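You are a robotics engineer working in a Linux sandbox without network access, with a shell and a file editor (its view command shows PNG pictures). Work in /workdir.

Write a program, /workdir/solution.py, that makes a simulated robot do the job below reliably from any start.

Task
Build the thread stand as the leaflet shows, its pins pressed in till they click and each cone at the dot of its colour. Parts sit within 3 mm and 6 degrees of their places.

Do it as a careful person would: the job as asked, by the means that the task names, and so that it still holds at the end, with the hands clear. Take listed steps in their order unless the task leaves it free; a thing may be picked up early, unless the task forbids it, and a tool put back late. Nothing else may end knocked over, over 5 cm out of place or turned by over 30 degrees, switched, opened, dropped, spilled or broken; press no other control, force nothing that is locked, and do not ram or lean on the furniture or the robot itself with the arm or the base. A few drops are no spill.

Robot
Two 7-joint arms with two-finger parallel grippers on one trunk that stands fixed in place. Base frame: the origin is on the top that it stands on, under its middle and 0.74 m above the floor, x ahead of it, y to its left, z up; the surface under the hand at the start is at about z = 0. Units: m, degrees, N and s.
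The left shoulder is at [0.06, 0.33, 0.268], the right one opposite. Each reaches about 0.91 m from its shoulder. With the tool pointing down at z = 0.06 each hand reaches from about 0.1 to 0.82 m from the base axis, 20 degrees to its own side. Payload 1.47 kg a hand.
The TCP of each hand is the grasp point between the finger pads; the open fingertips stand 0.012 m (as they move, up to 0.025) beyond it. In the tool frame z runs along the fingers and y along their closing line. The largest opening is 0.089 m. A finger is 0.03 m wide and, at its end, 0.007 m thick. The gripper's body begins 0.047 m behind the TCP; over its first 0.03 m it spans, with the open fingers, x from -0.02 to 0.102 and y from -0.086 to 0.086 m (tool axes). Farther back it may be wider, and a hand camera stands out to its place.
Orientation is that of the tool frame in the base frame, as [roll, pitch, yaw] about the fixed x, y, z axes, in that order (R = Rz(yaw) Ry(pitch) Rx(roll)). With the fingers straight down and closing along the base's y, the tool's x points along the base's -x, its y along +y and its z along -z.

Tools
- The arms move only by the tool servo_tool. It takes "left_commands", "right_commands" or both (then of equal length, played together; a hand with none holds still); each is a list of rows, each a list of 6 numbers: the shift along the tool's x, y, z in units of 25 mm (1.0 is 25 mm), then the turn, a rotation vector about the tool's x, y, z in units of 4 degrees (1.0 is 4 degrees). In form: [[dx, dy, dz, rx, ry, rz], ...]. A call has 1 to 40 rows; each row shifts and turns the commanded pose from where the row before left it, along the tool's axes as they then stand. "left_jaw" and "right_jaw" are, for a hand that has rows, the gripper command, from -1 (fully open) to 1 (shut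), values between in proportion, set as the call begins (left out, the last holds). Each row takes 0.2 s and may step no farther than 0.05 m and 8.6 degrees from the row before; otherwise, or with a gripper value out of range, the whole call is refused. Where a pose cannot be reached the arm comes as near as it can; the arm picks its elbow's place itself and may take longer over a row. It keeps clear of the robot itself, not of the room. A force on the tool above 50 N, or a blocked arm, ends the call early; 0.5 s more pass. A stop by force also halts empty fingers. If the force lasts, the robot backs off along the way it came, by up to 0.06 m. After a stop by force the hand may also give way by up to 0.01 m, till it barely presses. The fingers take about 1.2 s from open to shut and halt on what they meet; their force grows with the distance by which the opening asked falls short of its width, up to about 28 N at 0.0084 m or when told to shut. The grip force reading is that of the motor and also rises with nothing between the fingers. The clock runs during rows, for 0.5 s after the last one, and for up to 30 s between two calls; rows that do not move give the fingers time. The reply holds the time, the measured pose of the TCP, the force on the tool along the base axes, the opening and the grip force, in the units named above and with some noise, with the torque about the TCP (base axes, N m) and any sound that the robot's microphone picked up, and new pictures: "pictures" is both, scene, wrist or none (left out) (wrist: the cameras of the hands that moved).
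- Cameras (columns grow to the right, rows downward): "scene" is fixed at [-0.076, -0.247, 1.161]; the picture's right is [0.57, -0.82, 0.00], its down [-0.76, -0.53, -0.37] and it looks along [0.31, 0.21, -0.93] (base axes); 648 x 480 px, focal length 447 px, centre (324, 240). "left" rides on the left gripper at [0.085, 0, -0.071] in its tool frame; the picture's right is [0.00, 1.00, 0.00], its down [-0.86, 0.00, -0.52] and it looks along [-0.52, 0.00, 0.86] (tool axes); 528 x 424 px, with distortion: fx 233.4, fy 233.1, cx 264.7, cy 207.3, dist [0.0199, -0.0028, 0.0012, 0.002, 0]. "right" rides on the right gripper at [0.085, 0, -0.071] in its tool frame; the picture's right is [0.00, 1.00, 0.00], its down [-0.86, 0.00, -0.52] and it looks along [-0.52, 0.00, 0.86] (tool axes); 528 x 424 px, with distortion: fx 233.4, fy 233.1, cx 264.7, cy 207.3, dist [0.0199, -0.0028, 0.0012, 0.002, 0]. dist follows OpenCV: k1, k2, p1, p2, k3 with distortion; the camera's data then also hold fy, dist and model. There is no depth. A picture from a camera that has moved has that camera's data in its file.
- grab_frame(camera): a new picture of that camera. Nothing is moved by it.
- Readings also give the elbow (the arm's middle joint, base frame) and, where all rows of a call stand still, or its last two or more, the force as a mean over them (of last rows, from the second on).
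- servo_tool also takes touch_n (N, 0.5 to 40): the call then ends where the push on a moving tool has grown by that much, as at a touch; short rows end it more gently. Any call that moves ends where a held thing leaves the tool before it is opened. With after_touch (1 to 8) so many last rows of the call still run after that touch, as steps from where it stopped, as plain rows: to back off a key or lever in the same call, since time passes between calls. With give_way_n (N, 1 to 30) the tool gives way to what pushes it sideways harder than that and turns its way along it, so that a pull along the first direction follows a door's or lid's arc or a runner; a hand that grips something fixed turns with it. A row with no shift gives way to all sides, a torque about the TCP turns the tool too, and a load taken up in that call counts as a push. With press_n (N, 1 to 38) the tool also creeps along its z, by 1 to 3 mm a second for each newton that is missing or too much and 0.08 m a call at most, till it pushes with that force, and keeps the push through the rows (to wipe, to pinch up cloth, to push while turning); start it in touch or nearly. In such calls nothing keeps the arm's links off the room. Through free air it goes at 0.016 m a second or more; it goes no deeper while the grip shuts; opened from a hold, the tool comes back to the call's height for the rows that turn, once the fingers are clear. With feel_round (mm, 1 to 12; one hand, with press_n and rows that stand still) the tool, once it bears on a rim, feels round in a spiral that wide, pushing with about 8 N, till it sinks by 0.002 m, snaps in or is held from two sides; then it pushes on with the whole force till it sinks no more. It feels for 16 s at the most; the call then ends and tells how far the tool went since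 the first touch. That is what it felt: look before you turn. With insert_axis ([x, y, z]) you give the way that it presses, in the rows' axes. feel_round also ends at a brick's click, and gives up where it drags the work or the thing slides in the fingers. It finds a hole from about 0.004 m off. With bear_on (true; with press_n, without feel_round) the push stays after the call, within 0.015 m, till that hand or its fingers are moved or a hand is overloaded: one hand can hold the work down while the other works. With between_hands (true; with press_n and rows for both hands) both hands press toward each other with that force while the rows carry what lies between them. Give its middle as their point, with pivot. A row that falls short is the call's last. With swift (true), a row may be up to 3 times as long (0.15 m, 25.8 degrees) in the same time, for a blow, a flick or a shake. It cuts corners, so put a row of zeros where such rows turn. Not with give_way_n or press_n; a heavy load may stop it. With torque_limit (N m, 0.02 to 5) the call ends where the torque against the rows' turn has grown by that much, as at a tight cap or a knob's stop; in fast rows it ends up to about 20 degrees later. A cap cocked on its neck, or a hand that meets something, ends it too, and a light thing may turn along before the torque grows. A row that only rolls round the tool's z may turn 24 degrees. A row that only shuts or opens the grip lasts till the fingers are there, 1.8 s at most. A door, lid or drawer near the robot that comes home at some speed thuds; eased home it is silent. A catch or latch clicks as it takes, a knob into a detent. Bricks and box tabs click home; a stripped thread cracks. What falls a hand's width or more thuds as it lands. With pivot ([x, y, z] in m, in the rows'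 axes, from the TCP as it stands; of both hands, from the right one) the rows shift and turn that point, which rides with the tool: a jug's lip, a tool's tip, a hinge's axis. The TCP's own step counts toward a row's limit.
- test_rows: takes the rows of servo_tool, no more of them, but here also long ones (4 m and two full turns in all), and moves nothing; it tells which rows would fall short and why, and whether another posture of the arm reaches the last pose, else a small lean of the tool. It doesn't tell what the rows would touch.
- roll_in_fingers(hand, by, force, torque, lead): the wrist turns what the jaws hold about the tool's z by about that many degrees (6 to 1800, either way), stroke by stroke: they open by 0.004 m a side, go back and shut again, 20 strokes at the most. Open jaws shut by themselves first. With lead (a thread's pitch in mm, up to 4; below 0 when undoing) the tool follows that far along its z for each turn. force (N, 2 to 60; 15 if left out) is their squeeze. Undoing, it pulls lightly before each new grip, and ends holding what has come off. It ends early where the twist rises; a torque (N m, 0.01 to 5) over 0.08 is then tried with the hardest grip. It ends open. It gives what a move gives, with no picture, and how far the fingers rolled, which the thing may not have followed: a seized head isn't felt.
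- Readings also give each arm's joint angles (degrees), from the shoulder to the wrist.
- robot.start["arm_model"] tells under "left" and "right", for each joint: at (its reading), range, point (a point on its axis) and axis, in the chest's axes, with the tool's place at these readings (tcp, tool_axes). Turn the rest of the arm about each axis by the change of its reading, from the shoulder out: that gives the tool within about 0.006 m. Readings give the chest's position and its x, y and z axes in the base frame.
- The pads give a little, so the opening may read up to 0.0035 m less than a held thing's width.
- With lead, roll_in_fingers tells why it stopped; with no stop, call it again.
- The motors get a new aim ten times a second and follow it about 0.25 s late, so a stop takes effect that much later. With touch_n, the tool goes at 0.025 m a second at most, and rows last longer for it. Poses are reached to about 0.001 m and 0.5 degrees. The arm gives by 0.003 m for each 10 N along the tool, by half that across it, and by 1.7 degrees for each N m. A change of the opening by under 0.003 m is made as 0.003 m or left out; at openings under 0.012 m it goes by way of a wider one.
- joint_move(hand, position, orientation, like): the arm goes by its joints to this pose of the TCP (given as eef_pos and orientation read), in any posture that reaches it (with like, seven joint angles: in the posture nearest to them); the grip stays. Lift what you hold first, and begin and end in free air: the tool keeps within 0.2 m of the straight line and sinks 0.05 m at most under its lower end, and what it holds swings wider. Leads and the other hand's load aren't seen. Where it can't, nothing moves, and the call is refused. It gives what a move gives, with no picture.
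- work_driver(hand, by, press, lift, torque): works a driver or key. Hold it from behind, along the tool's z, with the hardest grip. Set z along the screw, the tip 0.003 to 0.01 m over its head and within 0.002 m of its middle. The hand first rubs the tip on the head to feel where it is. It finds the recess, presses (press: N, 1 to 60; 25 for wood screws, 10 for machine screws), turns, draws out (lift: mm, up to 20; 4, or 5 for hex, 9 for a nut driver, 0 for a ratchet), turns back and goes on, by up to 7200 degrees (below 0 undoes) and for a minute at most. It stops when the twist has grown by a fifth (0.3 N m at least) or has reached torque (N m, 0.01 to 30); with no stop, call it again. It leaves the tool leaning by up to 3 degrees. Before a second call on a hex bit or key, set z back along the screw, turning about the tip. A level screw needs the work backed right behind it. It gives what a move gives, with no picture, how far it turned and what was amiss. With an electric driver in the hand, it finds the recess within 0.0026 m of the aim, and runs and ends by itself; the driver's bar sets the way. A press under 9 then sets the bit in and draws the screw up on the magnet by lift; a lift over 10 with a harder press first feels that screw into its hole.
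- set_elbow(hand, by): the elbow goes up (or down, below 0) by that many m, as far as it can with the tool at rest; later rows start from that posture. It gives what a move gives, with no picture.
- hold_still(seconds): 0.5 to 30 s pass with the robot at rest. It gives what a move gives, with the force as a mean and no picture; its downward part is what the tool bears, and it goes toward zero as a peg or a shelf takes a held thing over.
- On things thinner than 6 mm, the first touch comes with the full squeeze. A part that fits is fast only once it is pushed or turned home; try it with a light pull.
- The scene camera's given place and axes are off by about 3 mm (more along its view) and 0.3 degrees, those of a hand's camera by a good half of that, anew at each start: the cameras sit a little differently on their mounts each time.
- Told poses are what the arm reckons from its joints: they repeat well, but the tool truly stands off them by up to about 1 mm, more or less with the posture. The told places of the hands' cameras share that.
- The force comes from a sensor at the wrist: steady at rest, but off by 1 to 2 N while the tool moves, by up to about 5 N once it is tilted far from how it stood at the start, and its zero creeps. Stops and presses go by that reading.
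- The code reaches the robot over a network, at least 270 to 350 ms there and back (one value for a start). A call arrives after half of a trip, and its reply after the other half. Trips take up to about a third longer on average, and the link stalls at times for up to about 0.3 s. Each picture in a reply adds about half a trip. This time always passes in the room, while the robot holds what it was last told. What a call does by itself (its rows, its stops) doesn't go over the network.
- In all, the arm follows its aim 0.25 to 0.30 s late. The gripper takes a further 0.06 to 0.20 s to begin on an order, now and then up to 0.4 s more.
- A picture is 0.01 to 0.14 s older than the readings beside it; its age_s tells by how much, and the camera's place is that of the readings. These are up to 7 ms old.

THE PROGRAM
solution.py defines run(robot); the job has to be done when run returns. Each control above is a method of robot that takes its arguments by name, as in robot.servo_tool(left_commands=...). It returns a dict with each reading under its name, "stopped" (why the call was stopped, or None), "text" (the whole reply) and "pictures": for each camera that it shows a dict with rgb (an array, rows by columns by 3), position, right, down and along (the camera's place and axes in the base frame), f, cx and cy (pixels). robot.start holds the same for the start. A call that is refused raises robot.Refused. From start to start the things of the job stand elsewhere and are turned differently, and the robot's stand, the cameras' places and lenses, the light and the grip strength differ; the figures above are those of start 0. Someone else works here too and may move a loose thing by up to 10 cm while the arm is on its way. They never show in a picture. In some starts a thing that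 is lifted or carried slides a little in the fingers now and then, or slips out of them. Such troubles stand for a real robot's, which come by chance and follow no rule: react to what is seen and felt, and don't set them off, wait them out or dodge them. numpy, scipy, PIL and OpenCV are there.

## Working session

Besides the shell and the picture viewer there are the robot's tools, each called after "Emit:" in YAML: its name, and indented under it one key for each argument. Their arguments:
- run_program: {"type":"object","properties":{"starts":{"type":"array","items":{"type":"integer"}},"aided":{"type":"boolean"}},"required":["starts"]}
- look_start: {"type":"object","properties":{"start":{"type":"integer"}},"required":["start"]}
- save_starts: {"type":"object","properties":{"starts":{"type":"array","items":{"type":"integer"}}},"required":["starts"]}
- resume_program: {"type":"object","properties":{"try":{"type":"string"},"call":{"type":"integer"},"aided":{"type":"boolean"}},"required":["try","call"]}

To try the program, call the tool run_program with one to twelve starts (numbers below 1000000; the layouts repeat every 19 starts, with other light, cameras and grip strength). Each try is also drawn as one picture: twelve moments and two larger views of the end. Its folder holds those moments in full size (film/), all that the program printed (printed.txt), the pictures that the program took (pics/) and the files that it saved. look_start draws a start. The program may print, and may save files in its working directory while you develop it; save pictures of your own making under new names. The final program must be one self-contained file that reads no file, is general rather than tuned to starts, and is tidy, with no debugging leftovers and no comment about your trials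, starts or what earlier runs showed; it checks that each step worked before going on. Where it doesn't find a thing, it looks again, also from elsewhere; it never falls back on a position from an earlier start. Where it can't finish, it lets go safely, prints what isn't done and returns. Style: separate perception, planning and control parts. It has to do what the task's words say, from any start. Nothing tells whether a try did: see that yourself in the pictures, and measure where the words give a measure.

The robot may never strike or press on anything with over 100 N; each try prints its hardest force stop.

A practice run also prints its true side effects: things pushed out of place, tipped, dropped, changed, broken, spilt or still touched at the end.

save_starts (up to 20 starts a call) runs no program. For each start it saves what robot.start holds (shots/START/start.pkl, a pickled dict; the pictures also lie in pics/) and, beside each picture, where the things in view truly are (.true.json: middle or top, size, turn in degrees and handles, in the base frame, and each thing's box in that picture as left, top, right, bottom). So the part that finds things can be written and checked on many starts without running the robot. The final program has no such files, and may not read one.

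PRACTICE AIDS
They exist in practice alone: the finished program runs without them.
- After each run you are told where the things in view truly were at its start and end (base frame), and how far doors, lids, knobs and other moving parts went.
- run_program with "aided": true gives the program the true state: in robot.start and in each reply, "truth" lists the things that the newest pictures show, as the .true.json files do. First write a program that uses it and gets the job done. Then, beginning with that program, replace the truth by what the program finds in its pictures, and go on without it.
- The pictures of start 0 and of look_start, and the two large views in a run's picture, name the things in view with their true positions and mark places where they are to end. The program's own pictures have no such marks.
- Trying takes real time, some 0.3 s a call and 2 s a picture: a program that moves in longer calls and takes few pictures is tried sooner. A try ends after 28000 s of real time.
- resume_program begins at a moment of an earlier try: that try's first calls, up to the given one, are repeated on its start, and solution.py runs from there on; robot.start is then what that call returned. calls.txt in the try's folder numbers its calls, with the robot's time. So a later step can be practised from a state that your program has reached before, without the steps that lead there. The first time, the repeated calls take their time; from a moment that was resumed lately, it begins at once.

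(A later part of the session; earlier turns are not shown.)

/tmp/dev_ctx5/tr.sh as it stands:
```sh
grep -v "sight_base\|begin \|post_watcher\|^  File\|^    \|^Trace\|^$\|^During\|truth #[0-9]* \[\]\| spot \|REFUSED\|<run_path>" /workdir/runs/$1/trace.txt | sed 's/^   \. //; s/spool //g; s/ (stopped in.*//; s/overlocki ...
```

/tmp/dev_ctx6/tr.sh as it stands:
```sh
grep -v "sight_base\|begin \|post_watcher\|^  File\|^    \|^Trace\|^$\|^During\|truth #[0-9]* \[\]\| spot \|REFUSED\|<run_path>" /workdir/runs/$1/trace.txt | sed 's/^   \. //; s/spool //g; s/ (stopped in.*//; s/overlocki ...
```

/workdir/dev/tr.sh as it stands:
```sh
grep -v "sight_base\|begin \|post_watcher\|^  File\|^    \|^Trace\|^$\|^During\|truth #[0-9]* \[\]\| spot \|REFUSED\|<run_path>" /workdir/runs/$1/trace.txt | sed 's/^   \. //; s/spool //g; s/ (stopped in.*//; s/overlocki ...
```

View /workdir/view/a.png

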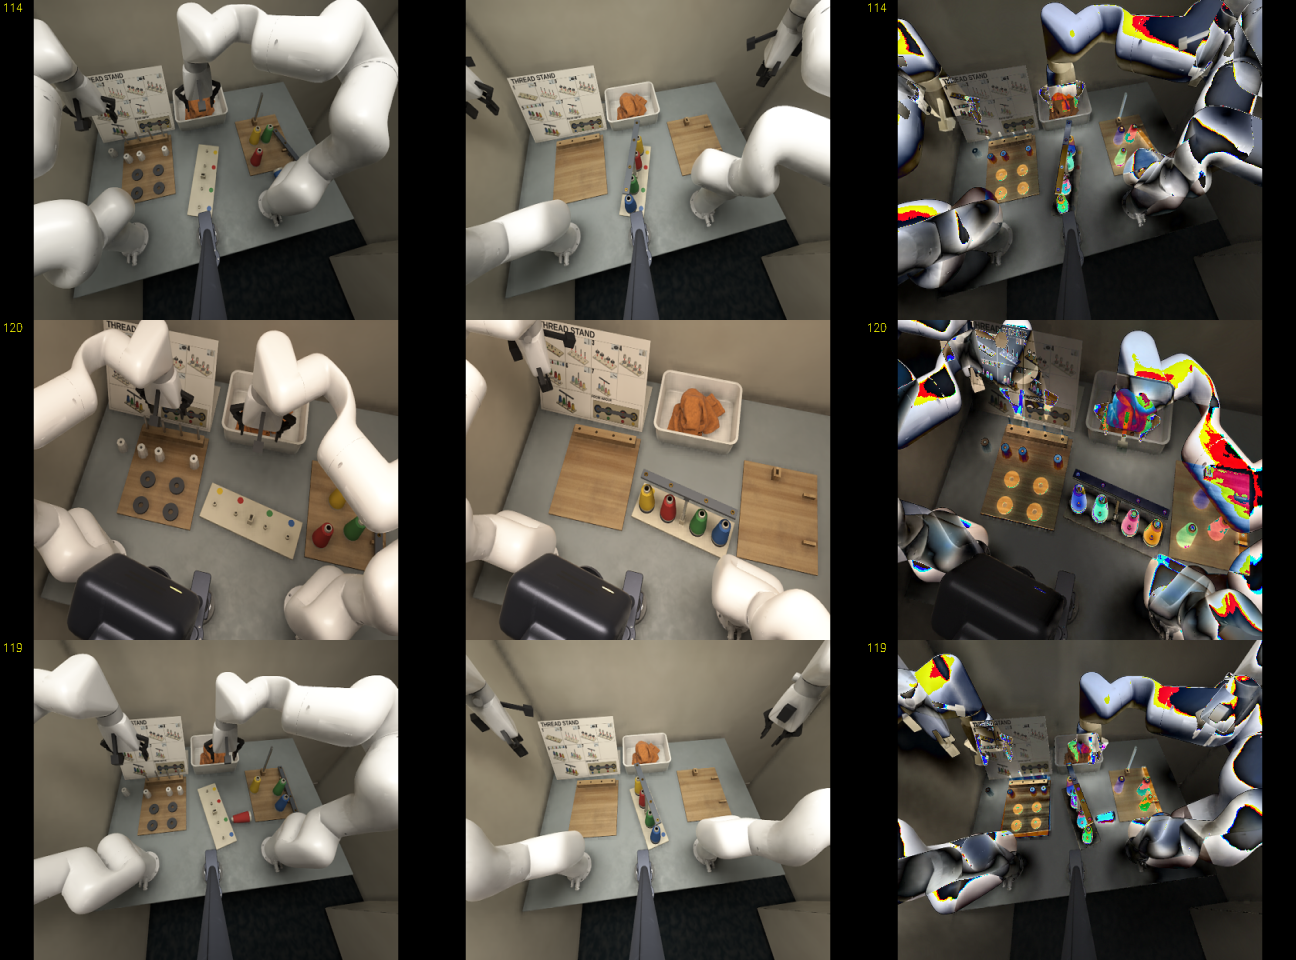

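```bash
cd /workdir/dev; sh tr.sh 021_start119 150 | grep -v "feel_to 20N" | awk '/pin 3: done/{f=1} /pad 1: done/{exit} f' | cut -c1-150; echo ....; sh tr.sh 021_start119 150 | grep -v "feel_to 20N" | awk '/cone 1: done/{f=1} /cone 2: done/{exit} f'; grep -h "sight spool pin" ../runs/021_start119/trace.txt | cut -c1-110 | awk 'NR%2==0'
```

```text
pin 3: done
#172 sight pin/in [473.2 371.6  57.4] s0.54/32 d [ 3.4  5.9 -0.1] up1.00
#173 sight pin/in [473.5 372.   57.6] s0.53/64 d [0.4 0.4 0.1] up1.00
#174 feel_to 5N left 55.6 z 0.1287 F[0.3, 0.0, 0.1] w0.0269
pin 4: the fingers met something on their way to the pin
#179 sight pin/in [474.6 370.5  57.7] s0.33/32 d [ 1.1 -1.5  0.1] up1.00
pin 4: a pin is not where it was
#179 spot_fixture pin board False
#181 spot_fixture pin board [343.7 269.7   0. ]
#185 adjust_board pin board [343.9 269.7   0. ]
#191 sight pin/in [479.4 364.7  57.6] s0.91/32 d [-1.  -0.3  0.1] up1.00
#192 sight pin/in [479.3 364.8  57.8] s0.91/64 d [-0.1  0.   0.2] up1.00
#193 feel_to 5N left -1.1 z 0.0722 F[0.7, -0.3, 0.1] w0.0269
#193 take pin/in [479.6 364.4  58.1] s0.92/28 d [ 0.3 -0.4  0.3]
#194 close_on left w0.0088 g25.9 lean 0 hold [ 0.  0. 52.] play 0.018
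#197 feel_to 5N left 12.2 z 0.0803 F[-0.1, 0.0, 1.3] w0.0088
#198 gauge hold [-0.   0.  52.2]
#209 refit_held pin d[ 2.7  1.1 -0.4] r[ 0.3  1.5 -0. ] foot[ 0.4 -4.2  0.4] s0.74/120
#212 feel_to 5N left 9.2 z 0.0872 F[1.2, -1.2, -3.3] w0.0088
#213 feel_round the left tool went since the first touch: [0.0012, 0.0015, -0.0052] | heard: snap | stopped in row 3 (left hand): it sank and bears ag
#216 sight_built pin 2v d[1.6 0.9 0.2] tilt 2.6 s0.81/103
pin 4: done
#223 sight felt pad/st [232.9 218.3  13.5] s0.13/41 d [-0.4  1.   0.1] up1.00
felt pad 1: a cone holder is not where it was
#236 sight felt pad/st [221.9 219.3  13.7] s0.93/42 d [-0.2 -0.5  0.7] up1.00
#237 sight felt pad/st [221.7 219.4  14.4] s0.88/84 d [-0.1  0.   0.6] up1.00
#238 feel_to 5N left 1.0 z 0.0349 F[0.2, 0.1, 0.5] w0.072
#238 take felt pad/st [221.7 219.4  14. ] s0.67/42 d [-0.   0.  -0.4]
#239 close_on left w0.0496 g3.1 lean 0 hold [0. 0. 4.] play 0.018
#251 refit_held felt pad d[-0.3 -0.3  1.1] r[ 1.3 -0.6  0. ] foot[ 0.  -0.5 -1.1] s0.54/186
#254 feel_to 5N left -0.2 z 0.1317 F[-0.2, -0.1, -0.1] w0.0491
#255 feel_to 5N left -0.8 z 0.0701 F[0.2, 0.1, 0.1] w0.0491
#258 sight_built felt pad 2v d[-1.2  0.2  1. ] tilt 1.3 s0.76/84
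....
cone 1: done
#419 sight cone/st [ 354.8 -442.4   64.6] s0.83/82 d [-0.3  0.1  0.4] up1.00
#420 sight cone/st [ 354.9 -442.2   65.1] s0.80/164 d [0.1 0.2 0.5] up1.00
#421 feel_to 5N left -0.6 z 0.1035 F[-0.6, 0.1, 0.9] w0.0601
#421 take cone/st [ 355.  -441.6   65.2] s0.72/82 d [0.1 0.6 0.1]
#422 close_on right w0.0412 g25.4 lean 0 hold [ 0.  0. 82.] play 0.018
cone 2: the cone has slipped out of the right hand
#430 sight cone/st [ 355.  -442.8   65.4] s0.83/82 d [0.2 0.2 1. ] up1.00
#431 sight cone/st [ 355.  -442.7   65.4] s0.79/164 d [ 0.   0.1 -0. ] up1.00
#432 feel_to 5N left -0.5 z 0.1039 F[-0.1, -0.1, 1.0] w0.0601
#432 take cone/st [ 355.6 -442.6   65.6] s0.63/82 d [0.6 0.1 0.2]
#433 close_on right w0.0428 g25.7 lean 0 hold [ 0.  0. 82.] play 0.018
cone 2: the cone has slipped out of the right hand
#443 sight cone/ly [ 400.4 -438.    33.6] s0.86/45 d [ 0.6 -1.4  1.8] up-0.13
#444 sight cone/ly [ 400.2 -437.9   32.9] s0.83/91 d [-0.2  0.1 -0.7] up-0.13
#445 feel_to 5N left 1.0 z 0.0484 F[-0.2, 0.3, 1.1] w0.0699
#445 take cone/ly [ 400.1 -437.8   32.3] s0.66/54 d [-0.   0.1 -0.6]
#446 close_on right w0.054 g25.1 lean 90 hold [ 0.  0. 35.] play 0.018
#465 refit_held cone d[ 0.4 -0.6  1.8] r[-0.   0.  -0.6] foot[-0.2  1.6 -1. ] s0.72/154
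#467 feel_to 5N left -0.2 z 0.4004 F[-0.8, 0.7, 0.5] w0.0605
#468 close_on left w0.0433 g26.0 lean 0 hold [ 0.  0. 82.] play 0.018
#470 hand_over right True
#487 refit_held cone d[0.3 0.1 0.9] r[ 0.1  0.2 -0. ] foot[-0.6  0.3 -0.9] s0.64/284
#490 feel_to 5N left -0.3 z 0.2010 F[0.0, 0.2, -0.4] w0.0433
#491 feel_to 5N left 1.7 z 0.1200 F[0.3, -0.4, 0.4] w0.0433
#494 sight_built cone 2v d[-2.3  2.6  1.7] tilt 1.8 s0.85/164
   . #40 sight spool pin/in [475.2 163.3  57.6] s0.35/64 d [-0.6 -0.6 -0.2] up1.00
   . #48 sight spool pin/in [479.5 163.1  57.5] s0.38/64 d [-0.4 -0.2 -0. ] up1.00
   . #54 sight spool pin/in [488.  162.2  57.6] s0.45/88 d [0.3 0.  0.1] up1.00
   . #93 sight spool pin/in [469.  232.9  57.6] s0.54/32 d [-1.9  1.2  0.2] up1.00
   . #105 sight spool pin/in [475.2 232.3  58. ] s0.37/32 d [-0.3 -1.   0.1] up1.00
   . #131 sight spool pin/in [474.9 298.5  57.5] s0.44/32 d [ 5.2 -0.2  0. ] up1.00
   . #139 sight spool pin/in [479.  298.7  57.4] s0.47/64 d [-0.   0.1 -0. ] up1.00
   . #147 sight spool pin/in [480.7 297.6  57.7] s0.54/64 d [ 0.  -0.  -0.1] up1.00
   . #173 sight spool pin/in [473.5 372.   57.6] s0.53/64 d [0.4 0.4 0.1] up1.00
   . #191 sight spool pin/in [479.4 364.7  57.6] s0.91/32 d [-1.  -0.3  0.1] up1.00
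```

```bash
cd /workdir; ls; ls dev; wc -l dev/p*.py solution.py
```

```text
cases
dev
pics
runs
shots
solution.py
start0
view
all.sh
cam.py
chk.py
cs.py
dbg.py
ed.py
evc.py
evc2.py
evc3.py
evh.py
evheld.py
evp.py
evp2.py
evr.py
evr2.py
extract.py
fake.py
final.py
final015.py
grab.py
heldset.py
hull.py
kin0.py
l17.py
lay.py
mk.sh
mont.py
old3
p0_head.py
p1_geom.py
p2_arm.py
p3a_view.py
p3b_parts.py
p3c_find.py
p3d_scene.py
p4_plan.py
p4b_grips.py
p5_control.py
p5b_crew.py
p6_survey.py
p7_job.py
py
rect.py
rp.py
sol017.py
sol018.py
sol019.py
sol020.py
sol021.py
stress.py
t1.py
t2.py
tr.sh
trace.py
vt.py
why.py
x1.py
x2.py
x2all.py
x3.py
x3all.py
x4.py
x4all.py
xlib.py
xlib2.py
xlib3.py
     5 dev/p0_head.py
   145 dev/p1_geom.py
   198 dev/p2_arm.py
   323 dev/p3a_view.py
   173 dev/p3b_parts.py
   278 dev/p3c_find.py
   319 dev/p3d_scene.py
   236 dev/p4_plan.py
   273 dev/p4b_grips.py
   151 dev/p5_control.py
   163 dev/p5b_crew.py
   160 dev/p6_survey.py
   408 dev/p7_job.py
  2915 solution.py
  5747 total
```

```bash
cd /workdir/dev; cat p7_job.py
```

```text
# =====================================================================================
# The job: taking parts and changing the grip on them
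# =====================================================================================

TOUCH = 5  # N


class Handler:
    """Gets a part into a hand, in a grip with which it can be built in."""

    def __init__(self, crew, survey):
        self.crew, self.survey, self.scene = crew, survey, crew.scene

    def fetch(self, step):
        """Returns the arm that holds a part for the step."""
        for _ in range(8):
            arm = next((arm for arm in self.crew.arms if arm.held), None)
            if arm is None:
                self.pick_up(self.survey.find(step.kind, step.hue, self.scene.base @ step.pose().p))
            elif (arm.held.kind, arm.held.hue) != (step.kind, step.hue):
                self.put_down(arm)
            elif arm.grip.is_final:
                return arm
            elif not self.hand_over(arm):
                self.put_down(arm)
        raise Stuck(f"no grip on the {step.kind.name} serves")

    def plan_pick(self, thing):
        """(arm, stroke) of the best way to pick a part up, or None."""
        plans, levels = [], self.scene.levels_under(thing)
        for play, final in itertools.product(PLAYS, (True, False)):
            strokes = picking_strokes(thing, levels, play, final)
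            for arm in self.crew.nearest_first(thing.middle):
                plans += [(arm, stroke) for stroke in [self.crew.plan(arm, strokes, [thing])] if stroke]
                if any(stroke.cost < 4 for _, stroke in plans):
                    break
            if any(stroke.cost < (8 if final else 16) for _, stroke in plans):
                break
        return min(plans, key=lambda plan: plan[1].cost, default=None)

    def pick_up(self, things):
        """Takes the first of the parts that a hand can get at. If there is none, takes what is in the way, or shoves."""
        for thing in itertools.chain(things, self.blockers(things[0])):
            plan = self.plan_pick(thing)
            if plan:
                return self.take(*plan, thing)
        return self.shove(things[0])

    def blockers(self, thing):
        """The loose parts without which a hand could get at a part."""
        neighbours = [other for other in self.scene.loose if other is not thing and other.rest != IN_SLOT
                      and norm(other.middle - thing.middle) < 0.1 + other.kind.half_length + thing.kind.half_length]
        neighbours.sort(key=lambda other: norm(other.middle - thing.middle))
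        for count in range(1, len(neighbours) + 1):
            with self.scene.without(neighbours[:count]):
                is_free = self.plan_pick(thing)
            if is_free:
                yield from reversed(neighbours[:count])
                return

    def shove(self, thing):
        """Pushes a lying part away from what it lies against."""
        crew, scene = self.crew, self.scene
        is_long = thing.rest == "lying" or not thing.kind.is_round and thing.rest in thing.kind.rests
        with scene.without([thing]):
            strokes = [stroke for level in scene.levels_under(thing) if is_long
                       for stroke in shoving_strokes(thing, level, scene.room_at)]
            plans = [(arm, crew.plan(arm, strokes, least=0.0005)) for arm in crew.arms]
        arm, stroke = min(plans, key=lambda plan: plan[1].cost if plan[1] else np.inf)
        if stroke is None:
            self.survey.note_missed(thing)
            raise Stuck(f"neither hand can get at the {thing.kind.name}")
        crew.begin(arm, stroke)
        planned = frame_of(thing)
        self.sight([crew.look(arm, opening=0.0)], thing)
        _, start, *path, _ = [frame_of(thing) @ planned.inv() @ pose for pose in stroke.poses]
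        if arm.feel_to(start, TOUCH) < 0.003:
            self.survey.note_gone(thing)
            for pose in path:
                if arm.feel_to(pose, TOUCH) > 0.003:
                    break
        crew.rise()

    def sight(self, views, thing):
        """Fits a loose part to close views; raises if it, or anything else in view, is not where it was."""
        for gone in self.scene.check(views[-1], thing):
            self.survey.note_gone(gone)
        seen = self.scene.sight_loose(views, thing, 0.004, self.scene.screens(thing))
        if seen.support >= DOUBTFUL:
            thing.pose = seen.pose
        elif seen.seen >= 0.2 * len(thing.kind.outline):
            self.survey.note_gone(thing)
        if self.survey.lost:
            raise Stuck(f"a {self.survey.lost[0][0].name} is not where it was")

    def take(self, arm, stroke, thing):
        """Runs a picking stroke: closes in on the part by sight, grips it, and lifts it."""
        crew, grip = self.crew, stroke.grip
        thing.pose = stroke.work @ grip.pose.inv()
        crew.begin(arm, stroke, [thing])
        views = [crew.look(arm, opening=grip.opening)]
        self.sight(views, thing)
        at = thing.pose @ grip.pose
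        views.append(crew.look(arm, at.shifted(-0.055 * at.axis), step=0.02))
        self.sight(views, thing)
        stroke = pick_stroke(thing, grip)
        if not crew.can_run(arm, stroke, [thing]):
            raise Stuck(f"the {thing.kind.name} lies otherwise than it seemed from afar")
        _, at, lifted = stroke.poses
        try:
            if arm.feel_to(at, TOUCH, wait=1, pictures="wrist") > 0.003:
                raise Stuck(f"the fingers met something on their way to the {thing.kind.name}")
            seen = refit([crew.view(arm)], thing, 0.002, screens=self.scene.screens(thing))
            if seen.support < 0.25 and seen.seen >= 12 or norm(seen.middle - thing.middle) > 0.005:
                raise Stuck(f"the {thing.kind.name} is not between the fingers")
            self.close_on(arm, thing, grip)
        except Stuck:
            if thing.rest in thing.kind.rests:
                self.survey.note_missed(thing)
            arm.servo(arm.aim, opening=grip.opening, wait=1)
            arm.feel_to(arm.aim.shifted(-0.06 * arm.aim.axis), 20)
            raise
        self.scene.loose.remove(thing)
        arm.move(lifted, step=0.02)

    def close_on(self, arm, thing, grip):
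        if not arm.close(thing.kind, grip.hold.width):
            raise Stuck(f"the fingers did not close on the {thing.kind.name}")
        off = (thing.pose @ grip.pose).inv() @ arm.pose.p
        arm.held, arm.grip = thing, replace(grip, pose=grip.pose @ Pose(off * vec(1, 0, 1)))

    def hand_over(self, giver):
        """Passes the held part to the other hand; False if there is no way to do so."""
        crew, taker = self.crew, self.crew.other(giver)
        plans = []
        for give, take in itertools.islice(meeting_strokes(giver.hand, giver.held.kind, giver.grip), 54):
            give = crew.plan(giver, [replace(give, tool=giver.hull())], least=0.02)
            if give:
                load = replace(giver.held, pose=give.work @ giver.grip.pose.inv())
                beside = arm_spheres(giver.hand, give.postures[1], hand_spheres(giver.opening))
                take = crew.plan(taker, [take], [load], beside)
                plans += [(give, take)] if take else []
            if len(plans) > 5:
                break
        if not plans:
            return False
        give, take = min(plans, key=lambda plan: plan[0].cost + plan[1].cost)
        crew.begin(giver, give)
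        crew.begin(taker, take)
        self.take_from(giver, taker, take.grip)
        giver.release()
        giver.move(giver.aim.shifted(-0.08 * giver.aim.axis), step=0.015)
        return True

    def take_from(self, giver, taker, grip):
        crew = self.crew
        views = [crew.look(giver), crew.look(taker, opening=grip.opening)]
        thing = refit_held(views, giver.load, giver.grip_frame)
        thing = thing if thing.support >= DOUBTFUL else giver.load
        at = thing.pose @ grip.pose
        try:
            taker.move(at.shifted(-0.09 * at.axis))
            if taker.feel_to(at, TOUCH) > 0.003:
                raise Stuck(f"the fingers met something on their way to the {thing.kind.name}")
            self.close_on(taker, thing, grip)
        except Stuck:
            taker.servo(taker.aim, opening=grip.opening, wait=1)
            taker.move(at.shifted(-0.11 * at.axis), step=0.015)
            raise

    def lay_aside(self, arm):
        if arm.held:
            self.put_down(arm)

    def put_down(self, arm):
        """Lays the held part in an open place."""
        crew, kind = self.crew, arm.held.kind
        spots = self.scene.open_spots(kind, SHOULDER[arm.hand] * vec(0, 0.7, 0) + 0.34 * EX)
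        stroke = crew.plan(arm, resting_strokes(spots, kind, arm.grip), least=0.001)
        if stroke is None:
            raise Stuck(f"there is no place to put the {kind.name} down")
        crew.begin(arm, stroke)
        arm.move(stroke.work.raised(0.025), step=0.015)
        arm.feel_to(stroke.work.raised(-0.005), 3, 0.003)
        self.survey.note_dropped(arm.load)
        arm.release()
        for pose in retreat_from(arm.aim):
            arm.move(pose, step=0.015)


# =====================================================================================
# The job: building
# =====================================================================================

ATTEMPTS = 10
HOVERS = (0.04, 0.027, 0.014)  # heights over its place at which a held part is sighted
PIN_PUSHES = (14, 26, 38)  # N, one after the other until the pin clicks
PECKS = [vec(0, 0, 0)] + [rot_z(k * 2.4) @ EX * 0.0011 * np.sqrt(k + 1) for k in range(1, 9)]


class Builder:
    """Carries out the steps one by one, and tries a step anew where it fails."""

    def __init__(self, robot):
        self.scene = Scene()
        self.crew = Crew(robot, self.scene)
        self.survey = Survey(self.crew)
        self.handler = Handler(self.crew, self.survey)

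    def carry_out(self, step):
        self.crew.tried = []
        for arm in self.crew.arms:
            arm.heard_click = False
        for attempt in range(ATTEMPTS):
            try:
                if not self.scene.is_built(step.kind, step.x) and not self.has_fallen_into_place(step):
                    self.build_in(self.handler.fetch(step), step, attempt > 0)
                print(f"{step}: done")
                return
            except NotFound:
                raise
            except Stuck as trouble:
                print(f"{step}: {trouble}")
                self.recover(trouble)
        raise Stuck(f"{ATTEMPTS} attempts at the {step} have failed")

    def recover(self, trouble):
        for _ in range(3):
            try:
                if isinstance(trouble, Slipped):
                    self.survey.note_dropped(trouble.arm.load)
                    trouble.arm.release()
                return self.crew.rise()
            except Stuck as further:
                trouble = further

    def has_fallen_into_place(self, step):
        """Whether a part that was lost over its place is in it; a pin has to have clicked."""
        scene, thing = self.scene, Thing(step.kind, step.pose(), hue=step.hue)
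        middle = thing.placed(scene.base).middle
        elsewhere = [(kind, point) for kind, point in self.survey.lost
                     if kind is not step.kind or norm((point - middle)[:2]) > 0.05]
        if len(elsewhere) == len(self.survey.lost):
            return False
        scene.built.append(thing)
        try:
            if step.kind is PIN:
                arrived = any(arm.heard_click for arm in self.crew.arms)
            else:
                views = self.survey.views_across(middle)
                arrived = bool(views) and scene.sight_built(views, thing).support >= (SURE if step.is_tight else 0.42)
        finally:
            scene.built.remove(thing)
        if arrived:
            scene.built.append(thing)
            scene.forget_unsure(step.kind)
            self.survey.lost = elsewhere
        return arrived

    def sight_base(self, views, screens):
        """The base's pose as close views show it; raises if it has to be found anew."""
        seen = self.scene.sight_base(views, screens)
        if seen.seen < 30:
            return self.scene.base
        if seen.support < DOUBTFUL:
            self.survey.lost.append((BASE, self.scene.base.p))
            raise Stuck("the base is not where it was")
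        self.scene.move_fixture(BASE, seen.pose)
        return seen.pose

    def gauge(self, arm, step):
        """Feels how far a held rod has slid in the fingers, by setting it lightly on the plate beside its place."""
        stroke = self.crew.plan(arm, [stroke for y in (-0.026, 0.026) for stroke in
                                      building_strokes(self.scene.base @ Pose((0, y, 0)), step, arm.grip)])
        if stroke:
            self.crew.begin(arm, stroke)
            arm.feel_to(stroke.work.raised(-0.012), TOUCH, 0.003)
            arm.correct_grip(arm.load.pose.raised(PLATE_TOP - arm.load.pose.p[2]))
            self.crew.rise()

    def build_in(self, arm, step, is_wary):
        crew, scene = self.crew, self.scene
        self.survey.look_for_lost()
        if is_wary and step.kind in SLOTS:
            self.gauge(arm, step)
        near = scene.at_station(step.x)
        stroke = crew.plan(arm, building_strokes(scene.base, step, arm.grip), near)
        if stroke is None:
            self.handler.put_down(arm)
            raise Stuck(f"the {arm.hand} hand cannot get to the place")
        seat = scene.base.inv() @ stroke.work @ arm.grip.pose.inv()
        crew.begin(arm, stroke, near)
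        base = self.sight_base([crew.look(arm)], arm.load.solids)
        arm.move((base @ seat @ arm.grip.pose).raised(step.depth + HOVERS[0]), step=0.015, touch_n=TOUCH)
        watcher = None
        if is_wary or step.is_tight:
            watcher = crew.post_watcher(arm, base @ vec(step.x, 0, step.mouth), stroke, scene.covers(*near))
        at, offset = self.align(arm, watcher, step, seat)
        if step.kind is PIN:
            self.press_in(arm, step, at)
        else:
            self.slip_on(arm, step, at, offset)
        if step.kind is MAST:
            self.check_foot(arm, watcher)
        thing = replace(arm.held, pose=seat.raised(-step.drop), rest="standing")
        scene.built.append(thing)
        arm.release()
        self.verify(step, thing, [crew.look(arm, pose, step=0.015) for pose in retreat_from(arm.aim)])

    def watch(self, arm, watcher, target=None):
        """Views of the held part over the base, by the own camera and by the watcher's; brings the base up to date."""
        views = [self.crew.look(arm, target, step=0.01, touch_n=TOUCH)]
        base = self.sight_base(views, arm.load.solids)
        if watcher:
            view = self.crew.look(watcher)
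            views += [view] if self.scene.anchor(view, base, arm.load.solids) else []
        return views

    def align(self, arm, watcher, step, seat):
        """Sights the held part against changing backgrounds as it comes down, and brings it over its place.

        Returns the tool's pose with the part at its seat, and how far the mast's top stands aside of that."""
        scene, sightings = self.scene, []
        for hover in HOVERS:
            views = self.watch(arm, watcher, (scene.base @ seat @ arm.grip.pose).raised(step.depth + hover))
            sightings += [(view, arm.pose) for view in views]
        seen = refit_held([view.moved(arm.pose @ then.inv()) for view, then in sightings], arm.load, arm.grip_frame)
        if seen.support >= 0.45:
            arm.correct_grip(seen.pose)
        if not arm.grip.is_final:
            raise Stuck("it has slid too far in the fingers")
        offset = vec(0, 0, 0)
        if step.kind is GUIDE:
            offset = scene.sight_top([view for view, _ in sightings], scene.at_station(0)[0], scene.base)
        at = scene.base @ seat @ arm.grip.pose
        arm.move(at.raised(step.depth + HOVERS[-1]).shifted(offset), step=0.01)
        return at, offset

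    def check_foot(self, arm, watcher):
        """Raises if the held mast has gone down beside its socket, where it gets just as deep as in it."""
        views = self.watch(arm, watcher)
        seen = refit_held(views, arm.load, arm.grip_frame, self.scene.screens())
        if len(views) > 1 and seen.support >= SURE and norm((seen.pose.p - self.scene.base.p)[:2]) > 0.008:
            arm.correct_grip(seen.pose)
            raise Stuck("it has gone down beside its socket")

    def slip_on(self, arm, step, at, offset):
        """Lowers the held part into its place, trying places close by where it does not drop in."""
        for peck in PECKS:
            mouth = at.raised(step.depth).shifted(offset + peck)
            arm.move(mouth.raised(0.007))
            if arm.feel_to(mouth.raised(-0.008), TOUCH, 0.002) < 0.002:
                break
            arm.move(arm.aim.raised(0.006))
        else:
            raise Stuck("it does not go in")
        below = at.shifted(peck / 2).raised(-0.002)
        if arm.feel_to(below, TOUCH) > 0.005 and arm.feel_to(below, 12) > 0.009:
            raise Stuck("it does not go all the way down")

    def press_in(self, arm, step, at):
        """Feels the pin into its hole and pushes until it clicks, if need be with the palm."""
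        arm.heard_click = False
        arm.move(at.raised(step.depth + 0.004))
        left = arm.feel_to(at.raised(-0.002), TOUCH, 0.003) - 0.002
        if not arm.heard_click and not 0 < left < step.depth + 0.003:
            raise Stuck("the pin has missed its hole")
        if left > step.depth - 0.0055 and not arm.feel_round(4, 10):
            raise Stuck("the pin does not go in")
        lowest = at.raised(0.061 - at.p[2] if arm.grip.lean < 10 else -0.012)
        for force in PIN_PUSHES:
            if not arm.heard_click and norm((arm.pose.p - at.p)[:2]) < 0.006:
                arm.feel_to(arm.aim.raised(lowest.p[2] - arm.aim.p[2]), force, 0.003)
        if not arm.heard_click and not arm.holds_fast():
            raise Stuck("the pin does not click")

    def verify(self, step, thing, views):
        """Raises unless the views show a part that has just been let go in its place; a pin has clicked."""
        seen = self.scene.sight_built(views, thing)
        if step.kind is not PIN and seen.seen >= 30 and seen.support < (SURE if step.is_tight else 0.22):
            self.scene.built.remove(thing)
            self.survey.note_dropped(thing.placed(self.scene.base))
            raise Stuck("it has not stayed in its place")

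    def stand_back(self):
        """Lays down whatever is still held and takes both hands away from the work."""
        for arm in self.crew.arms:
            for action in (self.handler.lay_aside, self.crew.withdraw):
                try:
                    action(arm)
                except Stuck as trouble:
                    print(f"standing back: {trouble}")
                    self.recover(trouble)


def run(robot):
    builder = Builder(robot)
    steps = None
    try:
        builder.survey.take_stock()
        steps = building_steps(builder.scene.dot_hues)
        while steps:
            builder.carry_out(steps[0])
            steps.pop(0)
        print("The thread stand is built.")
    except Stuck as trouble:
        print(f"Giving up: {trouble}. Not done: {', '.join(map(str, steps)) if steps else 'all steps'}.")
    builder.stand_back()
```

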